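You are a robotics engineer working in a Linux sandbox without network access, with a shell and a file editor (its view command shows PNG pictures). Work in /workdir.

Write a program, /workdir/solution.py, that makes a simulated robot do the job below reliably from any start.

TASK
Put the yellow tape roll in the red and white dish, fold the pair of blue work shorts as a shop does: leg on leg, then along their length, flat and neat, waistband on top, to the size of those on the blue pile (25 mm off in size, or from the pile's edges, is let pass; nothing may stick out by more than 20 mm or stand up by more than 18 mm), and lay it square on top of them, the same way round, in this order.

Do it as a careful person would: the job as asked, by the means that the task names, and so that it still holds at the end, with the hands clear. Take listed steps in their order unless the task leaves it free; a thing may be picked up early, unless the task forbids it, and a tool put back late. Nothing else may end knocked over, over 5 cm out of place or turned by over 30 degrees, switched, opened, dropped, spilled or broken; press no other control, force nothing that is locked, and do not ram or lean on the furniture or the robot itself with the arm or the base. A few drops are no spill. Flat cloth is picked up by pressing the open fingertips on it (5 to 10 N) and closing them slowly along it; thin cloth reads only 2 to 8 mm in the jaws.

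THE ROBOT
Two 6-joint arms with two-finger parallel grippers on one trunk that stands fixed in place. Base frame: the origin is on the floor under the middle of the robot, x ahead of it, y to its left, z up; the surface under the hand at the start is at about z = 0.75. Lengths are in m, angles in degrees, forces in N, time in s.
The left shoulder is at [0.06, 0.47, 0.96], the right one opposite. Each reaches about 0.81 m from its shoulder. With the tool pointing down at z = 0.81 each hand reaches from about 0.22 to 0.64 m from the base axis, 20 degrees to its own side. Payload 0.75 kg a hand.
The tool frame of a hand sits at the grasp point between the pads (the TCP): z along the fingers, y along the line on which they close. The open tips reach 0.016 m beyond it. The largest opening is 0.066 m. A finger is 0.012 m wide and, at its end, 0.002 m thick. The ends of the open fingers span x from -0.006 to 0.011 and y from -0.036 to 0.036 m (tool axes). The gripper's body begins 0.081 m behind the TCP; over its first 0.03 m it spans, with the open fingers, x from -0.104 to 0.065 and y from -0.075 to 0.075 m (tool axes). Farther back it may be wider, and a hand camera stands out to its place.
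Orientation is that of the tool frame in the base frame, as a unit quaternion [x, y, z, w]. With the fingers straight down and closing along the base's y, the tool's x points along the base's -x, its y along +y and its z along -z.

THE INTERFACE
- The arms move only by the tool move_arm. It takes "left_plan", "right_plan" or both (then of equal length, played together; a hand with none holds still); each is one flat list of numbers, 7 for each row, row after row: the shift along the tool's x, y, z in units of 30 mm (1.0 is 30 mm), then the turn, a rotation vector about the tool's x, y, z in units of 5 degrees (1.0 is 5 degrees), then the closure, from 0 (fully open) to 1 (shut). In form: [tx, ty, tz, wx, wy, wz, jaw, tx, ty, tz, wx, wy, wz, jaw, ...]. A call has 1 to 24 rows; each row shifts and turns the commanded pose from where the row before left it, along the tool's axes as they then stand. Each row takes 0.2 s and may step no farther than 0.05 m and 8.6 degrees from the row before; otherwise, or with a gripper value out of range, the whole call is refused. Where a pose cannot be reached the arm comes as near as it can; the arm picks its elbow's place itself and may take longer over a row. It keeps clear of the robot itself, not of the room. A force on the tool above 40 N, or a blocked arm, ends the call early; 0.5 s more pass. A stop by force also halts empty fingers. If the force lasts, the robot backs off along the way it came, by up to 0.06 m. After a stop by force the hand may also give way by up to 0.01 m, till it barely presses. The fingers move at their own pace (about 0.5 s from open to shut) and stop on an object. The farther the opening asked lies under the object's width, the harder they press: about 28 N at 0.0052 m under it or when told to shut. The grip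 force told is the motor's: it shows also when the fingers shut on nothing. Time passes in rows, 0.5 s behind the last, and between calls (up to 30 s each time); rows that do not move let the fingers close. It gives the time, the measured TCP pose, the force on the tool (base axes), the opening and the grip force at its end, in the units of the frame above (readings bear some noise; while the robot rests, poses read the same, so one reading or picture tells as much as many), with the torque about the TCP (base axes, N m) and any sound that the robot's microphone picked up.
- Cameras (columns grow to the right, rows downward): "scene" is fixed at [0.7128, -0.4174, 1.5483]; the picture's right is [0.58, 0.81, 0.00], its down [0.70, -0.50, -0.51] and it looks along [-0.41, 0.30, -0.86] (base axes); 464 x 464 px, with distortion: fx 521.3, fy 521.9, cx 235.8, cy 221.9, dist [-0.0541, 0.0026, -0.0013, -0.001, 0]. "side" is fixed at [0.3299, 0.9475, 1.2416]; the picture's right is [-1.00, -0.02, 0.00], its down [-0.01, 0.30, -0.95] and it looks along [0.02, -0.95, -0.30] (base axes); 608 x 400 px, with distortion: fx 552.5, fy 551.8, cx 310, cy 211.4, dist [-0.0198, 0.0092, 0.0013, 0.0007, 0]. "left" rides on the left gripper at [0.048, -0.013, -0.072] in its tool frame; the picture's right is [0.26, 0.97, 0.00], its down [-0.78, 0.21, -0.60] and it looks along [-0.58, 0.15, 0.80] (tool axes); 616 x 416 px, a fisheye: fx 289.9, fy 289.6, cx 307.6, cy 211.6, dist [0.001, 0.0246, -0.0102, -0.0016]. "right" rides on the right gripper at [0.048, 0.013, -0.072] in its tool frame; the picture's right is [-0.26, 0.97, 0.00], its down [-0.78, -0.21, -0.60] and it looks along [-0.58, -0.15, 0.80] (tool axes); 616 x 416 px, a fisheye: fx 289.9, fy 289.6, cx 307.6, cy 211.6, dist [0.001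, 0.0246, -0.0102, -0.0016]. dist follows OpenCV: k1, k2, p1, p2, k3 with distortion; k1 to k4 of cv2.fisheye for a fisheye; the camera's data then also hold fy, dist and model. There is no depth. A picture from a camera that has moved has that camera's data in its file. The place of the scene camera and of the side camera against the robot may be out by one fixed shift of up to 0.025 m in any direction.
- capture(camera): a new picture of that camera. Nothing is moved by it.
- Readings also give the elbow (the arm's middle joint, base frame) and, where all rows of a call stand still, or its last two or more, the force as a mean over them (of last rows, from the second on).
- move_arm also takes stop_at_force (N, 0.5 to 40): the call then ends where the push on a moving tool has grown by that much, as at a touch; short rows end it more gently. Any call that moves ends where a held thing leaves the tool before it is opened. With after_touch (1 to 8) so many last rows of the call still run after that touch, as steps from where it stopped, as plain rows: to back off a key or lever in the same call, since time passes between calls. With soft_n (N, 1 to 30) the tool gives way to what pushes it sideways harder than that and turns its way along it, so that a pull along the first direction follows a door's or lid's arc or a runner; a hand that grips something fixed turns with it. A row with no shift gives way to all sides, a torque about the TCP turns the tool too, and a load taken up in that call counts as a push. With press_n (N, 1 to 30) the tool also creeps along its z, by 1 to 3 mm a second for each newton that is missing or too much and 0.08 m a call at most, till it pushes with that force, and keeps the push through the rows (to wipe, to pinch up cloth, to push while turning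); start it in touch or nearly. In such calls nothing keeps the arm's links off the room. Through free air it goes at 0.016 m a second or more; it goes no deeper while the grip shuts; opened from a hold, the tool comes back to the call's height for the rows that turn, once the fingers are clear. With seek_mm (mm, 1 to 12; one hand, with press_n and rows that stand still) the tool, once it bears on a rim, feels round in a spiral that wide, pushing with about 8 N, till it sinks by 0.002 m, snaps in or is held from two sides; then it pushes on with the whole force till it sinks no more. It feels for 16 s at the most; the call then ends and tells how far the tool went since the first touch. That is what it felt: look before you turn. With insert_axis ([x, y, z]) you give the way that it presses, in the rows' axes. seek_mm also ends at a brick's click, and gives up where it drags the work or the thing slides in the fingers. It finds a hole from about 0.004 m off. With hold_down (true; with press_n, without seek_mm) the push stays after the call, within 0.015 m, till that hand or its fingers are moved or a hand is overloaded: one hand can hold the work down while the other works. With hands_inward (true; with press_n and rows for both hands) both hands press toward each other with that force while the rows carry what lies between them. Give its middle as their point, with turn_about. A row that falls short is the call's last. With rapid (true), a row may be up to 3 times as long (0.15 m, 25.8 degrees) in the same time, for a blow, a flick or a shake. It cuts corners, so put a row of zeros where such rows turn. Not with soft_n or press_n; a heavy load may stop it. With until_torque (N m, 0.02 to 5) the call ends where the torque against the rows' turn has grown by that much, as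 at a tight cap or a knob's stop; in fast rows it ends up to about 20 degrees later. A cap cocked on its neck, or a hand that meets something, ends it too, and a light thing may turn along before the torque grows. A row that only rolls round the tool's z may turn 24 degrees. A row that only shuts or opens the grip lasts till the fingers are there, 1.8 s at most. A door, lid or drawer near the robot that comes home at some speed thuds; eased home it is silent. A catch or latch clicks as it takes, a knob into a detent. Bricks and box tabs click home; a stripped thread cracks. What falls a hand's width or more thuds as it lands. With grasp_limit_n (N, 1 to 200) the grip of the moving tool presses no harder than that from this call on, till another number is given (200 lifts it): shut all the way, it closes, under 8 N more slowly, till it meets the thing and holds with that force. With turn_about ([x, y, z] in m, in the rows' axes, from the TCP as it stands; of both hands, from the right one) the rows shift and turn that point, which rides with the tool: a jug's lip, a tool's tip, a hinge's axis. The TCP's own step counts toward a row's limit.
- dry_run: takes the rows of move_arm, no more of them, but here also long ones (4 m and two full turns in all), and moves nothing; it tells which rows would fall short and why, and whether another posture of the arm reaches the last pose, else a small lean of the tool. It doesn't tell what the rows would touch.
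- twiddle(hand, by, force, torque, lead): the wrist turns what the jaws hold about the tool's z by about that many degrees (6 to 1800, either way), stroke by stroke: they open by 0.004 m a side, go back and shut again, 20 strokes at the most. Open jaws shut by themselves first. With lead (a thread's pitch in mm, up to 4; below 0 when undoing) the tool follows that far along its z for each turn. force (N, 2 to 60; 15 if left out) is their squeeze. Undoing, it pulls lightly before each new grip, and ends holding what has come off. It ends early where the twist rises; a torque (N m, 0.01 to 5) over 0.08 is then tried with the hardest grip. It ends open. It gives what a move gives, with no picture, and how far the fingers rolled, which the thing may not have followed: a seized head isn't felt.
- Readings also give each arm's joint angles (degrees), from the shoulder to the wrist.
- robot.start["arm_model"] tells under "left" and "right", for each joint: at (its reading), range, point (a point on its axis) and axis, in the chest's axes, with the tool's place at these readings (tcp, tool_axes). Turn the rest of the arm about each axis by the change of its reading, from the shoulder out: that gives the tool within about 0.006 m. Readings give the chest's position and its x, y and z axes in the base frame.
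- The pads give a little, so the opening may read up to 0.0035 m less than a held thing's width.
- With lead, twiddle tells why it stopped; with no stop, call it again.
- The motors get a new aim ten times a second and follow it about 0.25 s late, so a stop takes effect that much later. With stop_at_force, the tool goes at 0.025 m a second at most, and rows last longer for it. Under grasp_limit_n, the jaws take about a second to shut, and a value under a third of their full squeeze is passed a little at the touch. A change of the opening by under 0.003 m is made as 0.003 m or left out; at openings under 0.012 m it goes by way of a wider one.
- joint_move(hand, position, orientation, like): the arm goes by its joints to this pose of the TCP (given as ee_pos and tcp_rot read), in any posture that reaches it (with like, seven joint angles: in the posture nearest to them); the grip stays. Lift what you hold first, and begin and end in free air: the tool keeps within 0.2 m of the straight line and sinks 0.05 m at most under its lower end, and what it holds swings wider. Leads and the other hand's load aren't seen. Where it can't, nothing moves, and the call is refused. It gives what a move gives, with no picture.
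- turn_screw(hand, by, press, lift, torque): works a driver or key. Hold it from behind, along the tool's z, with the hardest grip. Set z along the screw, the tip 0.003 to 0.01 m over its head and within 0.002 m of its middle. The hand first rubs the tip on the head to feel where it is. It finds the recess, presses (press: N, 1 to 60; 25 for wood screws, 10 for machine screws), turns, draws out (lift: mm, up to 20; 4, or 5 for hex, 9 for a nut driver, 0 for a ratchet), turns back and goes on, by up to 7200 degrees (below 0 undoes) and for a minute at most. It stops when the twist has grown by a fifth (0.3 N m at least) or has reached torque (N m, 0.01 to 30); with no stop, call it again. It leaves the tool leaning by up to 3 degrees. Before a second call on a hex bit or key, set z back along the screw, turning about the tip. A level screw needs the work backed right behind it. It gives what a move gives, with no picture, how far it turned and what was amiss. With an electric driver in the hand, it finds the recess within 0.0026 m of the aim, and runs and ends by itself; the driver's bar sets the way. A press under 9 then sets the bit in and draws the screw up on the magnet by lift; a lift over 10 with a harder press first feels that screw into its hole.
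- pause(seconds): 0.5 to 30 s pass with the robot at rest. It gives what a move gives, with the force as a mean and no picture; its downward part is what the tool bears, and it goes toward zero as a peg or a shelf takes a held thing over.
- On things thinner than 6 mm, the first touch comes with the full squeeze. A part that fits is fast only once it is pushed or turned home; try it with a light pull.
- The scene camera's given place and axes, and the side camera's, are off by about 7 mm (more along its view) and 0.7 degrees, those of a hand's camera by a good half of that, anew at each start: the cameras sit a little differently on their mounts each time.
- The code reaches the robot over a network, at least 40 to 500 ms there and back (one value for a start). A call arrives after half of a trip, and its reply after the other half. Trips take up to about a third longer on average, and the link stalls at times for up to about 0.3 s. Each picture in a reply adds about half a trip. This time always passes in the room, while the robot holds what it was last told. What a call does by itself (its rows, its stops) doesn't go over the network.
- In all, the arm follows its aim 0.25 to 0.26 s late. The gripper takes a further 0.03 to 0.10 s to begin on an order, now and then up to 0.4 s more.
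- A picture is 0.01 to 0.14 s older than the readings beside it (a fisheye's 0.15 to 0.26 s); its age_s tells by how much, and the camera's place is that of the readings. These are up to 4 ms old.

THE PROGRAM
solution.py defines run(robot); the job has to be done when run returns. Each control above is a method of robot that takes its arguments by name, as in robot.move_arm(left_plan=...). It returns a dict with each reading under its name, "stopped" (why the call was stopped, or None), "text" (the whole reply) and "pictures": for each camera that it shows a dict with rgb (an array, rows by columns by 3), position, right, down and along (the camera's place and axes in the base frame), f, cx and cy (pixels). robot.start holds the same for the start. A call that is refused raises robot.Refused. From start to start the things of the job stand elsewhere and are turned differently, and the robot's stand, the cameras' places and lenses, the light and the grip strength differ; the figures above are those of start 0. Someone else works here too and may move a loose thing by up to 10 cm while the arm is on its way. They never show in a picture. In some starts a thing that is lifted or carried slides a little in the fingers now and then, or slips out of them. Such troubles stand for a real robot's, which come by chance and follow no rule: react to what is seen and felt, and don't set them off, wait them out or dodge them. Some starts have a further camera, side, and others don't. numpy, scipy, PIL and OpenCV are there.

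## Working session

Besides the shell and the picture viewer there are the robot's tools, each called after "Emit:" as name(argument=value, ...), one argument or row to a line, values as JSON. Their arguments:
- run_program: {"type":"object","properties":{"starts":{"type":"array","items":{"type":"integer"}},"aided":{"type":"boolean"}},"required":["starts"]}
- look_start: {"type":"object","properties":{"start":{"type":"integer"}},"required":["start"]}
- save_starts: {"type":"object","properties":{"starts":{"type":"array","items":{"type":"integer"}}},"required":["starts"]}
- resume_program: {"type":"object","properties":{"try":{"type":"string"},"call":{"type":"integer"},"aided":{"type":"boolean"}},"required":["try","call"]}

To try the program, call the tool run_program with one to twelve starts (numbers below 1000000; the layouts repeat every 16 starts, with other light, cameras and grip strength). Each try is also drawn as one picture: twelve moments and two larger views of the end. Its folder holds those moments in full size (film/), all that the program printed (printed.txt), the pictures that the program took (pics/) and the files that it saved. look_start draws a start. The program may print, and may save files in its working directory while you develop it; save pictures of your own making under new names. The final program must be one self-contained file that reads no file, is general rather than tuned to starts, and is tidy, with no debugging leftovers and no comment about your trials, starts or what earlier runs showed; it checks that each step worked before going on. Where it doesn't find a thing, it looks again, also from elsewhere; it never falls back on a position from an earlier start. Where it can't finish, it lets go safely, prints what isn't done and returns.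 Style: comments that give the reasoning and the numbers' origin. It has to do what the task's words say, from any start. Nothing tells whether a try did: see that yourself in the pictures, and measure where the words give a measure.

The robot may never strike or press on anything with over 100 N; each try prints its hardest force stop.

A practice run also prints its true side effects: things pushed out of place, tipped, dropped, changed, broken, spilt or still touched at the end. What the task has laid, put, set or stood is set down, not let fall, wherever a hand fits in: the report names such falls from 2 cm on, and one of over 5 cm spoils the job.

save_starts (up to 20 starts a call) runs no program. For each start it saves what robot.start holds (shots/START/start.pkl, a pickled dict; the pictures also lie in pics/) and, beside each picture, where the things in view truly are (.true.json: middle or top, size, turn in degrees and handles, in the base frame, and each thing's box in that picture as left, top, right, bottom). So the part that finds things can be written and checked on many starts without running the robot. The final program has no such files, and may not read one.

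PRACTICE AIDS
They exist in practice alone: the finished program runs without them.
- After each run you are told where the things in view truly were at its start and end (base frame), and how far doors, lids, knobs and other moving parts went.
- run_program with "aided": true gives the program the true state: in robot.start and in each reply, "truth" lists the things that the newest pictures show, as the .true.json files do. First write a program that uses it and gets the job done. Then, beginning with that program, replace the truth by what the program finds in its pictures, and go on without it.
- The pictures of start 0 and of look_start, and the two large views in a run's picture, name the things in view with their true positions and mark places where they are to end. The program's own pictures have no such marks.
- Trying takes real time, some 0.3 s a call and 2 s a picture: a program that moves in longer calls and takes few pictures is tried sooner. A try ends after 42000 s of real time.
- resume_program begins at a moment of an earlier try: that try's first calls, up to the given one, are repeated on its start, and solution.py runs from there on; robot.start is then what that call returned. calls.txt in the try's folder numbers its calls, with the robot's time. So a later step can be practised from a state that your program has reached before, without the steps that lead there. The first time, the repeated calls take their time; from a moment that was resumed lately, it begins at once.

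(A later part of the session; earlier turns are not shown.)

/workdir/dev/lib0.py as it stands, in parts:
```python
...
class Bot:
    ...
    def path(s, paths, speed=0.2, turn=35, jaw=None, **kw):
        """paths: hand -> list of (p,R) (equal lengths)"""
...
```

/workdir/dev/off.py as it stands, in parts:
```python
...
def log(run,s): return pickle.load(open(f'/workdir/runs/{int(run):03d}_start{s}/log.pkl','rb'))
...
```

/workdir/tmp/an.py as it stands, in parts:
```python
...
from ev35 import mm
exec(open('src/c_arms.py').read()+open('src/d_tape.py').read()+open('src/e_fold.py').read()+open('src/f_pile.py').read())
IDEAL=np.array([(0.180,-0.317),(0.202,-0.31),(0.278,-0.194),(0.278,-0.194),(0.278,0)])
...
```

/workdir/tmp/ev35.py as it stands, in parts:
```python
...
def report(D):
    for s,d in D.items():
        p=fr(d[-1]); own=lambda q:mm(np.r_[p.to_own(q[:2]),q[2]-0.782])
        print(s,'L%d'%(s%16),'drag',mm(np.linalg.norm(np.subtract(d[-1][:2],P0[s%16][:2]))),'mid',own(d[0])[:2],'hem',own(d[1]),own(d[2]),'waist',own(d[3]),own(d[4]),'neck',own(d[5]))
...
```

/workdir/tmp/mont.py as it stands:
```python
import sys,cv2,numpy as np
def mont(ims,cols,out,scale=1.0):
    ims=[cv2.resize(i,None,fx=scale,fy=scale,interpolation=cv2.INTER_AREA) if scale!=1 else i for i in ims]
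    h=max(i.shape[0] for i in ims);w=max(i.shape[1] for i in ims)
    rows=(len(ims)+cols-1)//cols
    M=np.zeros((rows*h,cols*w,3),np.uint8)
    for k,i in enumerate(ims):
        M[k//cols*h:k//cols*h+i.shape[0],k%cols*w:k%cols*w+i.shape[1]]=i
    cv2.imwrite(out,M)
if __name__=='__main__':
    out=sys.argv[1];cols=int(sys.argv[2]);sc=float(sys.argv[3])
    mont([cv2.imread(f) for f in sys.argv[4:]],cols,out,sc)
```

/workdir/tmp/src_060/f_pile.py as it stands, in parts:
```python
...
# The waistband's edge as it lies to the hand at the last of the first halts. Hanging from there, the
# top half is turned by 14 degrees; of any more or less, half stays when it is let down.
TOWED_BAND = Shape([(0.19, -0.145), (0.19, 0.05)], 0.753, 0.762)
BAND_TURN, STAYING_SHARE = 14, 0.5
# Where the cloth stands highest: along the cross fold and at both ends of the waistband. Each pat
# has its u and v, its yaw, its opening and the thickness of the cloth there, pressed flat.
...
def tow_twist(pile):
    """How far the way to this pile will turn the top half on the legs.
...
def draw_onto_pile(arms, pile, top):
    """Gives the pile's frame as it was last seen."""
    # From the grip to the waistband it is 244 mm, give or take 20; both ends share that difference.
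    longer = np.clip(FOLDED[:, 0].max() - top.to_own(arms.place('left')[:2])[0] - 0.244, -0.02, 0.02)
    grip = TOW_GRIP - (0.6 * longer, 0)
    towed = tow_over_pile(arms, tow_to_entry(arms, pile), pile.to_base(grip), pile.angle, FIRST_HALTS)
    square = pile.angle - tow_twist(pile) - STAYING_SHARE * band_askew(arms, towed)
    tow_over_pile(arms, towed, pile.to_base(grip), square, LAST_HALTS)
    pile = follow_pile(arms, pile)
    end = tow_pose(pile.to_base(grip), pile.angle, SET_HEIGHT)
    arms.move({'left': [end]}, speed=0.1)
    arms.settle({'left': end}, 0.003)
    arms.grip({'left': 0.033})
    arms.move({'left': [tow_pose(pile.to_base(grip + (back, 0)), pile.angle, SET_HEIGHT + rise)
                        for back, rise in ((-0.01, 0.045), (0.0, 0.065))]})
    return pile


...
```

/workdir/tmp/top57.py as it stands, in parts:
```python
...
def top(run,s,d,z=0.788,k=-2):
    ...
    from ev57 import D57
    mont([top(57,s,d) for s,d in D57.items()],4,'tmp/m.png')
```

```bash
cd /workdir; for e in 52 57 58; do echo "== $e"; python3 tmp/ev$e.py | cut -c1-130; done; grep -n "HALTS = " -A1 tmp/solution_052.py runs/056_start101/solution.py | cut -c1-200; sed -n 1,12p tmp/top56.py | cut -c1-200; cat tmp/ev35.py | tail -14 | cut -c1-220
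```

```text
== 52
192 L0 drag 0 mid [119, -138] hem [156, -323, -4] [189, -311, 5] waist [274, -193, 4] [264, -209, 13] neck [278, -14, 16]
193 L1 drag 49 mid [166, -173] hem [205, -327, -31] [242, -325, -30] waist [303, -240, -29] [297, -255, -12] neck [327, -65, -2]
194 L2 drag 4 mid [135, -144] hem [184, -316, 1] [205, -329, -18] waist [296, -206, 0] [263, -195, 20] neck [280, -10, 3]
195 L3 drag 1 mid [120, -137] hem [166, -321, 1] [183, -311, 5] waist [291, -182, 3] [267, -202, 7] neck [277, -10, 14]
196 L4 drag 0 mid [136, -142] hem [143, -335, -26] [268, -212, -31] waist [316, -95, -31] [214, -269, 15] neck [221, -176, 13]
197 L5 drag 1 mid [122, -134] hem [165, -320, -8] [205, -306, 3] waist [278, -185, 5] [261, -188, 14] neck [267, 5, 10]
198 L6 drag 0 mid [131, -134] hem [191, -324, 6] [222, -306, -2] waist [279, -184, 3] [272, -191, 14] neck [272, 4, 15]
199 L7 drag 0 mid [124, -129] hem [170, -320, 1] [202, -302, 10] waist [279, -172, 3] [272, -187, 11] neck [270, 7, 14]
200 L8 drag 0 mid [120, -136] hem [175, -310, 3] [199, -304, 5] waist [283, -199, 4] [264, -199, 17] neck [276, -5, 8]
201 L9 drag 0 mid [121, -123] hem [189, -298, 1] [207, -287, 6] waist [282, -170, 4] [261, -193, 11] neck [272, 1, 18]
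202 L10 drag 0 mid [115, -136] hem [173, -304, 2] [207, -300, 7] waist [263, -211, 5] [243, -215, 14] neck [276, -26, 19]
203 L11 drag 37 mid [132, -122] hem [184, -296, 1] [218, -289, 2] waist [280, -198, 2] [260, -197, 14] neck [288, -5, 10]
== 57
160 L0 drag 6 mid [130, -135] hem [166, -325, -7] [215, -308, -5] waist [291, -167, 2] [275, -177, 11] neck [267, 15, 14]
161 L1 drag 6 mid [117, -130] hem [178, -305, 2] [191, -301, 5] waist [272, -193, 4] [260, -197, 13] neck [272, -2, 11]
162 L2 drag 0 mid [128, -137] hem [191, -304, 1] [205, -317, -2] waist [287, -200, 4] [268, -187, 15] neck [279, -2, 3]
164 L4 drag 0 mid [127, -140] hem [156, -326, -16] [210, -306, 3] waist [288, -188, 1] [276, -194, 18] neck [272, 1, 11]
165 L5 drag 0 mid [130, -129] hem [188, -323, -3] [202, -312, 1] waist [284, -164, 2] [277, -186, 8] neck [272, 9, 15]
166 L6 drag 50 mid [170, -161] hem [217, -320, -31] [253, -316, -30] waist [312, -215, -28] [301, -235, -7] neck [319, -42, 5]
167 L7 drag 0 mid [123, -117] hem [169, -301, 2] [198, -295, 10] waist [280, -172, 4] [271, -170, 14] neck [274, 21, 6]
168 L8 drag 0 mid [123, -137] hem [178, -320, 0] [206, -302, 4] waist [284, -189, 3] [265, -208, 6] neck [277, -14, 13]
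169 L9 drag 0 mid [117, -135] hem [165, -316, 1] [184, -316, 4] waist [277, -193, 3] [268, -191, 16] neck [270, 3, 6]
170 L10 drag 0 mid [136, -143] hem [197, -314, -3] [223, -312, -10] waist [282, -222, 1] [264, -202, 25] neck [285, -23, 8]
171 L11 drag 0 mid [121, -139] hem [167, -322, -3] [198, -306, 4] waist [279, -192, 3] [266, -202, 10] neck [274, -10, 12]
172 L12 drag 0 mid [121, -134] hem [170, -322, -1] [200, -304, 7] waist [279, -184, 3] [270, -202, 11] neck [276, -6, 11]
== 58
148 L4 drag 0 mid [124, -138] hem [159, -322, -10] [198, -315, 4] waist [280, -193, 4] [278, -191, 15] neck [280, 2, 4]
216 L8 drag 0 mid [134, -134] hem [204, -306, -1] [211, -298, 5] waist [295, -186, -2] [280, -191, 14] neck [280, 5, 14]
218 L10 drag 0 mid [129, -119] hem [208, -278, 1] [231, -276, 2] waist [277, -180, 4] [263, -182, 14] neck [276, 9, 15]
219 L11 drag 0 mid [129, -137] hem [185, -318, 0] [209, -310, -5] waist [289, -189, 4] [274, -184, 15] neck [277, 6, 6]
221 L13 drag 0 mid [120, -124] hem [194, -286, 2] [218, -280, 7] waist [273, -178, 4] [265, -193, 14] neck [272, 3, 13]
223 L15 drag 0 mid [130, -140] hem [180, -308, 1] [198, -307, 10] waist [289, -187, 1] [277, -205, 7] neck [283, -9, 14]
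224 L0 drag 0 mid [128, -132] hem [203, -298, 6] [238, -267, 6] waist [262, -201, 3] [266, -206, 14] neck [282, -20, 18]
227 L3 drag 0 mid [123, -135] hem [158, -313, 5] [177, -318, 3] waist [285, -193, 4] [273, -188, 17] neck [286, 2, 6]
229 L5 drag 0 mid [116, -130] hem [157, -313, 10] [183, -308, 8] waist [267, -195, 5] [253, -194, 17] neck [266, 0, 5]
230 L6 drag 1 mid [119, -122] hem [186, -289, 2] [212, -288, 4] waist [265, -191, 4] [261, -193, 17] neck [273, 2, 9]
231 L7 drag 0 mid [125, -131] hem [197, -304, 1] [225, -287, -1] waist [278, -188, 3] [266, -197, 16] neck [274, -4, 14]
runs/056_start101/solution.py:1138:FIRST_HALTS = ((0.305, 0.915), (0.26, 0.915), (0.22, 0.915))
runs/056_start101/solution.py:1139:LAST_HALTS = ((0.19, 0.915), (0.155, 0.885), (0.12, 0.855), (LAST_LEG, 0.855), (0.025, 0.834))
runs/056_start101/solution.py-1140-# The waistband's edge as it lies to the hand at the last of the first halts. Hanging from there, the
import sys,re; sys.argv=['',*sys.argv[1:]]
exec(open('tmp/seam.py').read().split("if __name__")[0])
run=int(sys.argv[1]); ims=[]
for s in map(int,sys.argv[2:]):
    L=log(run,s)
    P=[o for o in truths(L,'folded pair of blue work shorts') if o['centre'][2]>0.77]; p=fr(P[-1])
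    for e in [e for e in L if re.match('cap left check_pile',e[0])]:
        v=hv(run,s,e); fit_shape([v],HEAP,p,slack=(0.001,0.1))
        us=np.arange(0.34,-0.06,-0.001); vs=np.arange(0.05,-0.37,-0.001)
        px=grid(v,p,us,vs,0.788).transpose(1,0,2).copy()
        im=cv2.remap(np.asarray(e[1]['pictures']['left']['rgb'])[...,::-1].copy(),px[...,0],px[...,1],cv2.INTER_CUBIC)
        im=np.clip(255*(im/255.)**0.7*1.15,0,255).astype(np.uint8)
107:[(0.437,0.555,0.79),(0.481,0.369,0.788),(0.509,0.381,0.786),(0.595,0.497,0.785),(0.576,0.49,0.793),(0.594,0.68,0.794),(0.454,0.536,-94)],
114:[(0.35,0.537,0.79),(0.408,0.376,0.784),(0.442,0.372,0.787),(0.522,0.483,0.787),(0.497,0.492,0.803),(0.499,0.678,0.787),(0.372,0.513,-86)],
118:[(0.32,0.589,0.79),(0.381,0.41,0.796),(0.424,0.441,0.788),(0.476,0.545,0.785),(0.461,0.522,0.794),(0.462,0.716,0.798),(0.342,0.557,-84)],
125:[(0.335,0.572,0.79),(0.406,0.397,0.788),(0.435,0.417,0.786),(0.49,0.526,0.786),(0.485,0.519,0.796),(0.478,0.713,0.798),(0.356,0.545,-83)],
129:[(0.379,0.539,0.79),(0.446,0.362,0.781),(0.474,0.39,0.782),(0.535,0.488,0.784),(0.524,0.474,0.791),(0.528,0.667,0.793),(0.389,0.516,-90)],
140:[(0.362,0.539,0.79),(0.421,0.354,0.782),(0.459,0.387,0.787),(0.51,0.483,0.784),(0.511,0.471,0.795),(0.513,0.665,0.793),(0.376,0.515,-90)],
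144:[(0.339,0.556,0.79),(0.387,0.371,0.776),(0.411,0.382,0.793),(0.498,0.506,0.785),(0.486,0.504,0.797),(0.483,0.699,0.791),(0.358,0.531,-88)],
151:[(0.331,0.567,0.79),(0.368,0.382,0.78),(0.409,0.399,0.791),(0.49,0.517,0.785),(0.482,0.507,0.794),(0.485,0.701,0.801),(0.351,0.548,-89)],
190:[(0.47,0.567,0.79),(0.53,0.369,0.788),(0.564,0.399,0.788),(0.622,0.537,0.785),(0.615,0.512,0.79),(0.607,0.706,0.799),(0.489,0.53,-84)]}
def report(D):
    for s,d in D.items():
        p=fr(d[-1]); own=lambda q:mm(np.r_[p.to_own(q[:2]),q[2]-0.782])
        print(s,'L%d'%(s%16),'drag',mm(np.linalg.norm(np.subtract(d[-1][:2],P0[s%16][:2]))),'mid',own(d[0])[:2],'hem',own(d[1]),own(d[2]),'waist',own(d[3]),own(d[4]),'neck',own(d[5]))
if __name__=='__main__': report(D)
```

```bash
cd /workdir; ls runs/*/log.pkl | grep -E "/0(3[0-5]|44|5[2-6])" | wc -l; python3 - <<'E'
import sys; sys.path.insert(0,'dev')
from off import *
L=log(34,142)
for i,e in enumerate(L):
    if 'lay_flap' in e[0] or 'stroke' in e[0] or 'draw_round' in e[0]:
        st=e[1].get('state',e[1].get('_state',e[1])); 
        try: print(i,e[0][:40],np.round(np.array(st['left_ee_pos'])*1000),np.round(np.array(st['right_ee_pos'])*1000),np.round(st['left_contact_force']),np.round(st['right_contact_force']), list(e[1])[:6] if i%10==0 else '')
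        except Exception as x: print(i,e[0],list(e[1])[:10])
print([e[0] for e in L][40:100])
E
```

```text
74
54 move draw_round:941 [664. 196. 813.] [274.  91. 857.] [ 3. -1. -5.] [ 6. 18. -2.] 
55 move draw_round:952 [287. 386. 878.] [ 138.  -29. 1024.] [  5. -11.  -0.] [ 5. 25.  1.] 
56 cap scene draw_round:957 [287. 386. 878.] [ 138.  -29. 1024.] [  5. -11.  -0.] [ 5. 25.  1.] 
57 move lay_flap:970 [540. 194. 792.] [ 359. -202.  797.] [-8.  5.  3.] [2. 2. 4.] 
58 move lay_flap:972 [541. 194. 791.] [ 362. -207.  790.] [-7.  4.  3.] [3. 3. 4.] 
59 move lay_flap:973 [540. 193. 790.] [ 362. -208.  788.] [-17.  11.   3.] [-1. -1.  3.] 
60 move lay_flap:975 [576. 166. 852.] [ 360. -215.  852.] [-2.  2. -6.] [-2. -1. -6.] ['stopped', 't', 'left_ee_pos', 'left_tcp_rot', 'left_contact_force', 'left_torque']
66 move stroke_outward:990 [393. 112. 778.] [ 284. -135.  774.] [-4.  6. -2.] [-1. -2. -6.] 
67 move stroke_outward:990 [420.  89. 776.] [ 310. -152.  776.] [-12.  12.   1.] [-0.  0. -5.] 
68 move stroke_outward:990 [455.  64. 778.] [ 343. -176.  778.] [-14.  14.   2.] [-1. -1. -0.] 
69 move stroke_outward:990 [490.  41. 776.] [ 375. -198.  778.] [-8.  9.  3.] [-6. -5.  2.] 
70 move stroke_outward:990 [520.  17. 778.] [ 408. -221.  778.] [-2.  2.  3.] [-9. -7.  2.] ['stopped', 't', 'left_ee_pos', 'left_tcp_rot', 'left_contact_force', 'left_torque']
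71 move stroke_outward:991 [503.  33. 828.] [ 397. -214.  837.] [-2.  1. -6.] [-2. -2. -6.] 
76 move stroke_outward:990 [ 378.  558. 1135.] [347. -24. 782.] [ 4.  0. -2.] [-5. -8. -2.] 
77 move stroke_outward:990 [ 378.  558. 1135.] [373. -43. 778.] [ 4.  0. -1.] [ 9. 13. -2.] 
78 move stroke_outward:990 [ 378.  558. 1136.] [401. -69. 773.] [ 4.  0. -1.] [12. 15. -4.] 
79 move stroke_outward:990 [ 378.  558. 1136.] [432. -95. 773.] [ 4.  0. -1.] [ 4.  5. -1.] 
80 move stroke_outward:990 [ 378.  558. 1136.] [ 467. -120.  778.] [ 4.  0. -1.] [-11. -10.   2.] ['stopped', 't', 'left_ee_pos', 'left_tcp_rot', 'left_contact_force', 'left_torque']
81 move stroke_outward:991 [ 378.  558. 1137.] [ 456. -111.  835.] [ 1.  1. -4.] [-2. -2. -4.] 
['move touch:671', 'move take_waist:895', 'move take_waist:899', 'move clamp:663', 'move lift:686', 'move find_corner:857', 'cap right find_corner:858', 'move approach:677', 'move touch:668', 'move touch:671', 'move pinch:682', 'move clamp:663', 'move lift:686', 'move lift:686', 'move draw_round:941', 'move draw_round:952', 'cap scene draw_round:957', 'move lay_flap:970', 'move lay_flap:972', 'move lay_flap:973', 'move lay_flap:975', 'cap left released', 'move approach:677', 'move touch:667', 'move touch:668', 'move touch:671', 'move stroke_outward:990', 'move stroke_outward:990', 'move stroke_outward:990', 'move stroke_outward:990', 'move stroke_outward:990', 'move stroke_outward:991', 'move fold_leg_on_leg:1013', 'move approach:677', 'move touch:668', 'move touch:671', 'move stroke_outward:990', 'move stroke_outward:990', 'move stroke_outward:990', 'move stroke_outward:990', 'move stroke_outward:990', 'move stroke_outward:991', 'move find_pile:727', 'cap left find_pile:728', 'move find_strip:996', 'cap left find_strip:998', 'cap right find_strip:998',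 'cap scene find_strip:998', 'move approach:677', 'move touch:667', 'move touch:668', 'move touch:671', 'move touch:671', 'move touch:667', 'move touch:668', 'move touch:671', 'move touch:671', 'move touch:667', 'move touch:668', 'move touch:671']
```

```bash
cd /workdir; cat > tmp/strk.py <<'E'
import sys; sys.path.insert(0,'dev')
from off import *
rows=[]
for f in sorted(glob.glob('runs/0[35][0-6]*/log.pkl')):
    run=int(f[5:8]); s=int(f.split('start')[1].split('/')[0])
    if run<32 or (run==55 and s!=180): continue
    try: L=log(run,s)
    except Exception: continue
    st=lambda e:e[1].get('state',e[1].get('_state',e[1]))
    I=[i for i,e in enumerate(L) if e[0].startswith('move stroke_outward')]
    F=[i for i,e in enumerate(L) if e[0].startswith('move lay_flap')]
    if len(I)<12: continue
    z=lambda i,h:1000*st(L[i])[h+'_ee_pos'][2]
    out=[]
    for h,J in (('left',I[:5]),('right',I[:5]),('right',I[6:11])):
        out.append('%3.0f:'%(z(J[0]-1,h)-750)+' '.join('%2.0f'%(z(j,h)-z(J[0]-1,h)) for j in J))
    p=st(L[F[-2]])
    rows.append((s%16,'L%-2d %d %3d | '%(s%16,run,s)+' | '.join(out)+' | %s %s'%(np.round(np.array(p['left_ee_pos'])*1000).astype(int),np.round(np.array(p['right_ee_pos'])*1000).astype(int))))
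for _,r in sorted(rows): print(r)
E
timeout 120 python3 tmp/strk.py
```

```text
Traceback (most recent call last):
  File "/workdir/tmp/strk.py", line 16, in <module>
    out.append('%3.0f:'%(z(J[0]-1,h)-750)+' '.join('%2.0f'%(z(j,h)-z(J[0]-1,h)) for j in J))
                         ~^^^^^^^^^^
  File "/workdir/tmp/strk.py", line 13, in <lambda>
    z=lambda i,h:1000*st(L[i])[h+'_ee_pos'][2]
                      ~~~~~~~~^^^^^^^^^^^^^
KeyError: 'left_ee_pos'
```

```bash
cd /workdir; sed -i "s/    if len(I)<12: continue/    L=[e for e in L if 'left_ee_pos' in st(e) and e[0].startswith('move')]; I=[i for i,e in enumerate(L) if e[0].startswith('move stroke_outward')]; F=[i for i,e in enumerate(L) if e[0].startswith('move lay_flap')]\n    if len(I)<12: continue/" tmp/strk.py; timeout 120 python3 tmp/strk.py
```

```text
L0  34 128 |  21: 9  7  5  6  6 |  22: 4  7  9  9  8 |  23:12 10  5  4  7 | [534 194 790] [ 356 -208  788]
L3  34 147 |  23:10  8  9  8 11 |  25: 6  7  8  9 10 |  27:11  9  5  5  9 | [529 186 790] [ 351 -213  790]
L3  34 163 |  23: 9  6  6  7  6 |  25: 7  8  9  9  9 |  26:12  6  7  6  6 | [534 163 787] [ 331 -225  788]
L4  34 132 |  21: 7  6  7  7 10 |  22: 6 10 10 10  7 |  24: 8  2  3  4  6 | [534 182 793] [ 343 -211  787]
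L5  34 117 |  20: 5  4  6  7  8 |  22: 9 10 10  9  6 |  23:10  4  3  3  9 | [539 189 789] [ 352 -208  788]
L5  34 133 |  20: 8  4  6  7  8 |  23: 6  9  9  7  9 |  23:10  9  4  4 10 | [538 173 787] [ 344 -219  787]
L6  34 102 |  20:12  6  7  6  6 |  20: 2  7  8  9  9 |  19: 7  8  9  8  6 | [533 198 787] [ 361 -204  790]
L7  34 135 |  18: 9  4  6  4 19 |  21: 4  6  8  9  8 |  20:13  9  8  2  8 | [534 195 786] [ 360 -204  789]
L14 34 142 |  21: 7  5  7  5  7 |  20: 4  6  8  8  8 |  20:11  8  3  3  7 | [540 193 790] [ 362 -208  788]
L14 34 158 |  21:10  6  6  6  8 |  20: 5  9 10  9  6 |  20:13  4  8  7  7 | [542 185 788] [ 355 -211  788]
L14 34 174 |  20: 8  4  6  7  6 |  20: 4  8  9  9  7 |  20:11  6  6  6  6 | [549 180 788] [ 355 -212  787]
L15 34 143 |  21: 7  7  7  8  7 |  23: 7  7  8  9  8 |  24:12 11  6  6  7 | [527 189 790] [ 350 -212  788]
```

```bash
cd /workdir; python3 - <<'E'
p='src/f_pile.py'; s=open(p).read()
s=s.replace("top half is turned by 14 degrees;","top half is turned by 13 degrees;")
s=s.replace("BAND_TURN, STAYING_SHARE = 14, 0.5\n","BAND_TURN, STAYING_SHARE = 13, 0.5\nSWINGING_SHARE = 0.8   # the heap as a whole swings by this much of the tow's twist\n")
s=s.replace("square = pile.angle - tow_twist(pile) -","square = pile.angle - SWINGING_SHARE * tow_twist(pile) -")
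open(p,'w').write(s)
E
dev/build.sh; diff tmp/solution_060.py solution.py | cut -c1-150; cp solution.py tmp/solution_061.py; rm -rf tmp/src_061; cp -r src tmp/src_061
timeout 45 python3 dev/mock.py 0 14 | grep -v "hands starts\|left platform" | tail -4; grep -n "open(\|import \|print(" solution.py | cut -c1-120
```

```text
1158c1158
< # top half is turned by 14 degrees; of any more or less, half stays when it is let down.
---
> # top half is turned by 13 degrees; of any more or less, half stays when it is let down.
1160c1160,1161
< BAND_TURN, STAYING_SHARE = 14, 0.5
---
> BAND_TURN, STAYING_SHARE = 13, 0.5
> SWINGING_SHARE = 0.8   # the heap as a whole swings by this much of the tow's twist
1245c1246
<     square = pile.angle - tow_twist(pile) - STAYING_SHARE * band_askew(arms, towed)
---
>     square = pile.angle - SWINGING_SHARE * tow_twist(pile) - STAYING_SHARE * band_askew(arms, towed)
Not done: laying them square on the pile. Reason: cloth shows beyond the edges of the pile.
0 197s; Not done: laying them square on the pile. Reason: cloth shows beyond the edges of the pile.
14 198s; 
5:import re
7:import cv2
8:import numpy as np
9:from scipy.optimize import least_squares
10:from scipy.spatial.transform import Rotation
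1319:        print(f'Not done: {"; ".join(to_do)}. Reason: {trouble}.')
1322:        print('The tape roll is in the dish and the shorts lie folded on the pile.')
```

Emit:
run_program(
  starts=[265,266,267,268,269,270,271,272,273,274],
)

```text
start 265: the program ran to its end; ended at 212 s after 163 calls; force stops 0; side effects: none; picture: runs/061_start265/film.png
truly, at the start (base frame, m): yellow tape roll middle [0.459, -0.309, 0.759], turned -74.0 degrees; pocket dish top [0.3, -0.409, 0.758], turned -96.0 degrees; pair of blue work shorts middle [0.461, 0.02, 0.753], its own corners (two of the hem, then the upper outer ends) [[0.223, 0.337, 0.756], [0.223, -0.297, 0.756], [0.703, -0.178, 0.757], [0.702, 0.215, 0.761]], the middle of its top edge [0.703, 0.02, 0.752], 100% lying open; red and white dish middle [0.3, -0.409, 0.767], turned -96.0 degrees
truly, at the end (base frame, m): yellow tape roll middle [0.291, -0.411, 0.767], turned -69.0 degrees; pocket dish top [0.3, -0.409, 0.758], turned -96.0 degrees; pair of blue work shorts middle [0.343, 0.563, 0.79], its own corners (two of the hem, then the upper outer ends) [[0.4, 0.392, 0.783], [0.429, 0.399, 0.788], [0.505, 0.505, 0.787], [0.486, 0.5, 0.797]], the middle of its top edge [0.495, 0.695, 0.792], 33% lying open; folded pair of blue work shorts middle [0.362, 0.539, 0.774], turned -89.0 degrees; folded pair of blue work shorts middle [0.356, 0.532, 0.758], turned -92.0 degrees; red and white dish middle [0.3, -0.409, 0.767], turned -96.0 degrees
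The tape roll is in the dish and the shorts lie folded on the pile.

start 266: the program ran to its end; ended at 250 s after 163 calls; force stops 0; side effects: none; picture: runs/061_start266/film.png
truly, at the start (base frame, m): yellow tape roll middle [0.472, -0.365, 0.759], turned -118.0 degrees; pocket dish top [0.277, -0.418, 0.758], turned -84.0 degrees; pair of blue work shorts middle [0.461, 0.02, 0.753], its own corners (two of the hem, then the upper outer ends) [[0.223, 0.337, 0.756], [0.223, -0.297, 0.756], [0.703, -0.178, 0.757], [0.702, 0.215, 0.761]], the middle of its top edge [0.703, 0.02, 0.752], 100% lying open; red and white dish middle [0.277, -0.418, 0.767], turned -84.0 degrees
truly, at the end (base frame, m): yellow tape roll middle [0.274, -0.418, 0.767], turned -118.0 degrees; pocket dish top [0.277, -0.418, 0.758], turned -84.0 degrees; pair of blue work shorts middle [0.445, 0.545, 0.791], its own corners (two of the hem, then the upper outer ends) [[0.517, 0.381, 0.783], [0.528, 0.383, 0.791], [0.605, 0.486, 0.787], [0.58, 0.472, 0.797]], the middle of its top edge [0.599, 0.666, 0.797], 31% lying open; folded pair of blue work shorts middle [0.463, 0.52, 0.774], turned -90.0 degrees; folded pair of blue work shorts middle [0.457, 0.514, 0.758], turned -92.0 degrees
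The tape roll is in the dish and the shorts lie folded on the pile.

start 267: the program ran to its end; ended at 235 s after 176 calls; force stops 0; side effects: none; picture: runs/061_start267/film.png
truly, at the start (base frame, m): yellow tape roll middle [0.499, -0.321, 0.759], turned -73.0 degrees; pocket dish top [0.301, -0.389, 0.758], turned -126.0 degrees; pair of blue work shorts middle [0.461, 0.02, 0.753], its own corners (two of the hem, then the upper outer ends) [[0.223, 0.337, 0.756], [0.223, -0.297, 0.756], [0.703, -0.178, 0.757], [0.702, 0.215, 0.761]], the middle of its top edge [0.703, 0.02, 0.752], 100% lying open; red and white dish middle [0.301, -0.389, 0.767], turned -126.0 degrees
truly, at the end (base frame, m): yellow tape roll middle [0.296, -0.393, 0.767], turned -76.0 degrees; pocket dish top [0.301, -0.389, 0.758], turned -126.0 degrees; pair of blue work shorts middle [0.437, 0.568, 0.79], its own corners (two of the hem, then the upper outer ends) [[0.49, 0.397, 0.783], [0.504, 0.397, 0.784], [0.597, 0.499, 0.786], [0.578, 0.51, 0.798]], the middle of its top edge [0.598, 0.694, 0.792], 32% lying open; folded pair of blue work shorts middle [0.451, 0.539, 0.774], turned -93.0 degrees; folded pair of blue work shorts middle [0.448, 0.53, 0.758], turned -96.0 degrees; red and white dish middle [0.301, -0.389, 0.767], turned -126.0 degrees
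The tape roll is in the dish and the shorts lie folded on the pile.

start 268: the program ran to its end; ended at 223 s after 162 calls; force stops 0; side effects: none; picture: runs/061_start268/film.png
truly, at the start (base frame, m): yellow tape roll middle [0.495, -0.334, 0.759], turned -98.0 degrees; pocket dish top [0.279, -0.415, 0.758], turned -112.0 degrees; pair of blue work shorts middle [0.461, 0.02, 0.753], its own corners (two of the hem, then the upper outer ends) [[0.223, 0.337, 0.756], [0.223, -0.297, 0.756], [0.703, -0.178, 0.757], [0.702, 0.214, 0.761]], the middle of its top edge [0.703, 0.02, 0.752], 100% lying open; red and white dish middle [0.279, -0.415, 0.767], turned -112.0 degrees
truly, at the end (base frame, m): yellow tape roll middle [0.272, -0.414, 0.767], turned -99.0 degrees; pocket dish top [0.279, -0.415, 0.758], turned -112.0 degrees; pair of blue work shorts middle [0.358, 0.537, 0.79], its own corners (two of the hem, then the upper outer ends) [[0.408, 0.352, 0.782], [0.452, 0.389, 0.788], [0.506, 0.479, 0.785], [0.502, 0.466, 0.792]], the middle of its top edge [0.513, 0.657, 0.797], 33% lying open; folded pair of blue work shorts middle [0.376, 0.515, 0.774], turned -90.0 degrees; folded pair of blue work shorts middle [0.371, 0.509, 0.758], turned -93.0 degrees
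The tape roll is in the dish and the shorts lie folded on the pile.

start 269: the program ran to its end; ended at 205 s after 166 calls; force stops 0; side effects: none; picture: runs/061_start269/film.png
truly, at the start (base frame, m): yellow tape roll middle [0.482, -0.406, 0.759], turned -99.0 degrees; pocket dish top [0.315, -0.411, 0.758], turned -88.0 degrees; pair of blue work shorts middle [0.461, 0.02, 0.753], its own corners (two of the hem, then the upper outer ends) [[0.223, 0.337, 0.756], [0.223, -0.297, 0.756], [0.703, -0.178, 0.757], [0.702, 0.215, 0.761]], the middle of its top edge [0.703, 0.02, 0.752], 100% lying open; red and white dish middle [0.315, -0.411, 0.767], turned -88.0 degrees
truly, at the end (base frame, m): yellow tape roll middle [0.303, -0.414, 0.767], turned -91.0 degrees; pocket dish top [0.312, -0.412, 0.758], turned -90.0 degrees; pair of blue work shorts middle [0.361, 0.557, 0.791], its own corners (two of the hem, then the upper outer ends) [[0.437, 0.394, 0.784], [0.446, 0.397, 0.791], [0.513, 0.491, 0.787], [0.503, 0.491, 0.796]], the middle of its top edge [0.514, 0.686, 0.789], 31% lying open; folded pair of blue work shorts middle [0.385, 0.527, 0.774], turned -88.0 degrees; folded pair of blue work shorts middle [0.38, 0.521, 0.758], turned -91.0 degrees; red and white dish middle [0.312, -0.412, 0.767], turned -90.0 degrees
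The tape roll is in the dish and the shorts lie folded on the pile.

start 270: the program ran to its end; ended at 223 s after 178 calls; force stops 0; side effects: none; picture: runs/061_start270/film.png
truly, at the start (base frame, m): yellow tape roll middle [0.553, -0.302, 0.759], turned -74.0 degrees; pocket dish top [0.286, -0.391, 0.758], turned -97.0 degrees; pair of blue work shorts middle [0.461, 0.02, 0.753], its own corners (two of the hem, then the upper outer ends) [[0.223, 0.337, 0.756], [0.223, -0.297, 0.756], [0.703, -0.178, 0.757], [0.702, 0.215, 0.761]], the middle of its top edge [0.703, 0.02, 0.752], 100% lying open; red and white dish middle [0.286, -0.391, 0.767], turned -97.0 degrees
truly, at the end (base frame, m): yellow tape roll middle [0.281, -0.393, 0.767], turned -70.0 degrees; pocket dish top [0.286, -0.391, 0.758], turned -97.0 degrees; pair of blue work shorts middle [0.466, 0.561, 0.79], its own corners (two of the hem, then the upper outer ends) [[0.535, 0.379, 0.783], [0.566, 0.399, 0.789], [0.627, 0.526, 0.786], [0.605, 0.516, 0.792]], the middle of its top edge [0.599, 0.708, 0.8], 32% lying open; folded pair of blue work shorts middle [0.489, 0.53, 0.774], turned -84.0 degrees; folded pair of blue work shorts middle [0.484, 0.524, 0.758], turned -87.0 degrees; red and white dish middle [0.286, -0.391, 0.767], turned -97.0 degrees
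The tape roll is in the dish and the shorts lie folded on the pile.

start 271: the program ran to its end; ended at 248 s after 161 calls; force stops 0; side effects: none; picture: runs/061_start271/film.png
truly, at the start (base frame, m): yellow tape roll middle [0.499, -0.348, 0.759], turned -62.0 degrees; pocket dish top [0.313, -0.381, 0.758], turned -99.0 degrees; pair of blue work shorts middle [0.461, 0.02, 0.753], its own corners (two of the hem, then the upper outer ends) [[0.223, 0.337, 0.756], [0.223, -0.297, 0.756], [0.703, -0.178, 0.757], [0.702, 0.214, 0.761]], the middle of its top edge [0.703, 0.02, 0.752], 100% lying open; red and white dish middle [0.313, -0.381, 0.767], turned -99.0 degrees
truly, at the end (base frame, m): yellow tape roll middle [0.306, -0.381, 0.767], turned -61.0 degrees; pocket dish top [0.313, -0.381, 0.758], turned -99.0 degrees; pair of blue work shorts middle [0.423, 0.53, 0.79], its own corners (two of the hem, then the upper outer ends) [[0.465, 0.352, 0.759], [0.49, 0.359, 0.786], [0.591, 0.497, 0.785], [0.58, 0.476, 0.789]], the middle of its top edge [0.571, 0.669, 0.8], 34% lying open; folded pair of blue work shorts middle [0.442, 0.519, 0.774], turned -85.0 degrees; folded pair of blue work shorts middle [0.437, 0.513, 0.758], turned -88.0 degrees; red and white dish middle [0.313, -0.381, 0.767], turned -99.0 degrees
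The tape roll is in the dish and the shorts lie folded on the pile.

start 272: the program ran to its end; ended at 252 s after 166 calls; force stops 0; side effects: none; picture: runs/061_start272/film.png
truly, at the start (base frame, m): yellow tape roll middle [0.468, -0.373, 0.759], turned -129.0 degrees; pocket dish top [0.302, -0.403, 0.758], turned -93.0 degrees; pair of blue work shorts middle [0.461, 0.02, 0.753], its own corners (two of the hem, then the upper outer ends) [[0.223, 0.337, 0.756], [0.223, -0.297, 0.756], [0.703, -0.178, 0.757], [0.702, 0.215, 0.761]], the middle of its top edge [0.703, 0.02, 0.752], 100% lying open; red and white dish middle [0.302, -0.403, 0.767], turned -93.0 degrees
truly, at the end (base frame, m): yellow tape roll middle [0.297, -0.404, 0.767], turned -124.0 degrees; pocket dish top [0.302, -0.403, 0.758], turned -93.0 degrees; pair of blue work shorts middle [0.343, 0.558, 0.791], its own corners (two of the hem, then the upper outer ends) [[0.404, 0.377, 0.783], [0.448, 0.397, 0.784], [0.49, 0.502, 0.785], [0.486, 0.505, 0.798]], the middle of its top edge [0.483, 0.698, 0.784], 32% lying open; folded pair of blue work shorts middle [0.357, 0.531, 0.774], turned -88.0 degrees; folded pair of blue work shorts middle [0.352, 0.525, 0.758], turned -91.0 degrees; red and white dish middle [0.302, -0.403, 0.767], turned -93.0 degrees
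The tape roll is in the dish and the shorts lie folded on the pile.

start 273: the program ran to its end; ended at 249 s after 160 calls; force stops 0; side effects: none; picture: runs/061_start273/film.png
truly, at the start (base frame, m): yellow tape roll middle [0.492, -0.317, 0.759], turned -62.0 degrees; pocket dish top [0.304, -0.387, 0.758], turned -103.0 degrees; pair of blue work shorts middle [0.461, 0.02, 0.753], its own corners (two of the hem, then the upper outer ends) [[0.223, 0.337, 0.756], [0.223, -0.297, 0.756], [0.703, -0.178, 0.757], [0.702, 0.214, 0.761]], the middle of its top edge [0.703, 0.02, 0.752], 100% lying open; red and white dish middle [0.304, -0.387, 0.767], turned -103.0 degrees
truly, at the end (base frame, m): yellow tape roll middle [0.299, -0.391, 0.767], turned -61.0 degrees; pocket dish top [0.304, -0.387, 0.758], turned -103.0 degrees; pair of blue work shorts middle [0.367, 0.538, 0.79], its own corners (two of the hem, then the upper outer ends) [[0.426, 0.361, 0.783], [0.45, 0.382, 0.788], [0.525, 0.484, 0.785], [0.518, 0.469, 0.795]], the middle of its top edge [0.523, 0.664, 0.793], 33% lying open; folded pair of blue work shorts middle [0.389, 0.516, 0.774], turned -90.0 degrees; folded pair of blue work shorts middle [0.384, 0.51, 0.758], turned -93.0 degrees; red and white dish middle [0.304, -0.387, 0.767], turned -103.0 degrees
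The tape roll is in the dish and the shorts lie folded on the pile.

start 274: the program ran to its end; ended at 215 s after 165 calls; force stops 0; side effects: none; picture: runs/061_start274/film.png
truly, at the start (base frame, m): yellow tape roll middle [0.426, -0.334, 0.759], turned -81.0 degrees; pocket dish top [0.293, -0.393, 0.758], turned -81.0 degrees; pair of blue work shorts middle [0.461, 0.02, 0.753], its own corners (two of the hem, then the upper outer ends) [[0.223, 0.337, 0.756], [0.223, -0.297, 0.756], [0.703, -0.178, 0.757], [0.702, 0.215, 0.761]], the middle of its top edge [0.703, 0.02, 0.752], 100% lying open; red and white dish middle [0.293, -0.393, 0.767], turned -81.0 degrees
truly, at the end (base frame, m): yellow tape roll middle [0.285, -0.398, 0.767], turned -79.0 degrees; pocket dish top [0.293, -0.393, 0.758], turned -81.0 degrees; pair of blue work shorts middle [0.356, 0.538, 0.79], its own corners (two of the hem, then the upper outer ends) [[0.429, 0.373, 0.783], [0.445, 0.369, 0.787], [0.519, 0.49, 0.785], [0.5, 0.483, 0.795]], the middle of its top edge [0.498, 0.674, 0.793], 32% lying open; folded pair of blue work shorts middle [0.372, 0.513, 0.774], turned -86.0 degrees; folded pair of blue work shorts middle [0.367, 0.506, 0.758], turned -88.0 degrees; red and white dish middle [0.293, -0.393, 0.767], turned -81.0 degrees
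The tape roll is in the dish and the shorts lie folded on the pile.
```

```bash
cd /workdir; cat > tmp/ev61.py <<'E'
import sys; sys.path.insert(0,'tmp')
from ev35 import *
D61={265:[(0.343,0.563,0.79),(0.4,0.392,0.783),(0.429,0.399,0.788),(0.505,0.505,0.787),(0.486,0.5,0.797),(0.495,0.695,0.792),(0.362,0.539,-89)],
266:[(0.445,0.545,0.791),(0.517,0.381,0.783),(0.528,0.383,0.791),(0.605,0.486,0.787),(0.58,0.472,0.797),(0.599,0.666,0.797),(0.463,0.52,-90)],
267:[(0.437,0.568,0.79),(0.49,0.397,0.783),(0.504,0.397,0.784),(0.597,0.499,0.786),(0.578,0.51,0.798),(0.598,0.694,0.792),(0.451,0.539,-93)],
268:[(0.358,0.537,0.79),(0.408,0.352,0.782),(0.452,0.389,0.788),(0.506,0.479,0.785),(0.502,0.466,0.792),(0.513,0.657,0.797),(0.376,0.515,-90)],
269:[(0.361,0.557,0.791),(0.437,0.394,0.784),(0.446,0.397,0.791),(0.513,0.491,0.787),(0.503,0.491,0.796),(0.514,0.686,0.789),(0.385,0.527,-88)],
270:[(0.466,0.561,0.79),(0.535,0.379,0.783),(0.566,0.399,0.789),(0.627,0.526,0.786),(0.605,0.516,0.792),(0.599,0.708,0.8),(0.489,0.53,-84)],
271:[(0.423,0.53,0.79),(0.465,0.352,0.759),(0.49,0.359,0.786),(0.591,0.497,0.785),(0.58,0.476,0.789),(0.571,0.669,0.8),(0.442,0.519,-85)],
272:[(0.343,0.558,0.791),(0.404,0.377,0.783),(0.448,0.397,0.784),(0.49,0.502,0.785),(0.486,0.505,0.798),(0.483,0.698,0.784),(0.357,0.531,-88)],
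273:[(0.367,0.538,0.79),(0.426,0.361,0.783),(0.45,0.382,0.788),(0.525,0.484,0.785),(0.518,0.469,0.795),(0.523,0.664,0.793),(0.389,0.516,-90)],
274:[(0.356,0.538,0.79),(0.429,0.373,0.783),(0.445,0.369,0.787),(0.519,0.49,0.785),(0.5,0.483,0.795),(0.498,0.674,0.793),(0.372,0.513,-86)]}
if __name__=='__main__': report(D61)
E
python3 tmp/ev61.py; python3 - <<'E'
import sys; sys.path.insert(0,'tmp')
from top57 import *
from ev61 import D61
mont([top(61,s,d) for s,d in D61.items()],5,'tmp/m.png',0.9)
ims=[]
for s in D61:
    f=sorted(glob.glob('runs/061_start%d/pics/*left.png'%s))[-1]; im=cv2.imread(f); cv2.putText(im,str(s),(5,20),0,0.7,(0,255,255),2); ims.append(im)
mont(ims,4,'tmp/m2.png',0.75)
E
```

```text
265 L9 drag 0 mid [120, -134] hem [174, -306, 1] [204, -300, 6] waist [281, -195, 5] [262, -200, 15] neck [275, -5, 10]
266 L10 drag 0 mid [121, -133] hem [193, -298, 1] [204, -296, 9] waist [281, -192, 5] [256, -207, 15] neck [275, -12, 15]
267 L11 drag 4 mid [124, -130] hem [185, -298, 1] [199, -298, 2] waist [287, -191, 4] [267, -181, 16] neck [278, 4, 10]
268 L12 drag 0 mid [121, -136] hem [171, -322, 0] [215, -284, 6] waist [269, -194, 3] [265, -207, 10] neck [276, -16, 15]
269 L13 drag 0 mid [116, -128] hem [186, -293, 2] [195, -291, 9] waist [266, -199, 5] [256, -199, 14] neck [273, -4, 7]
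270 L14 drag 1 mid [119, -125] hem [169, -313, 1] [202, -297, 7] waist [276, -177, 4] [253, -185, 10] neck [267, 7, 18]
271 L15 drag 0 mid [121, -146] hem [147, -327, -23] [173, -322, 4] waist [286, -193, 3] [273, -213, 7] neck [281, -20, 18]
272 L0 drag 1 mid [126, -131] hem [181, -314, 1] [225, -296, 2] waist [271, -192, 3] [267, -189, 16] neck [271, 4, 2]
273 L1 drag 0 mid [117, -136] hem [176, -314, 1] [200, -292, 6] waist [275, -190, 3] [268, -206, 13] neck [273, -10, 11]
274 L2 drag 0 mid [125, -132] hem [186, -302, 1] [202, -307, 5] waist [284, -192, 3] [265, -197, 13] neck [276, -7, 11]
```

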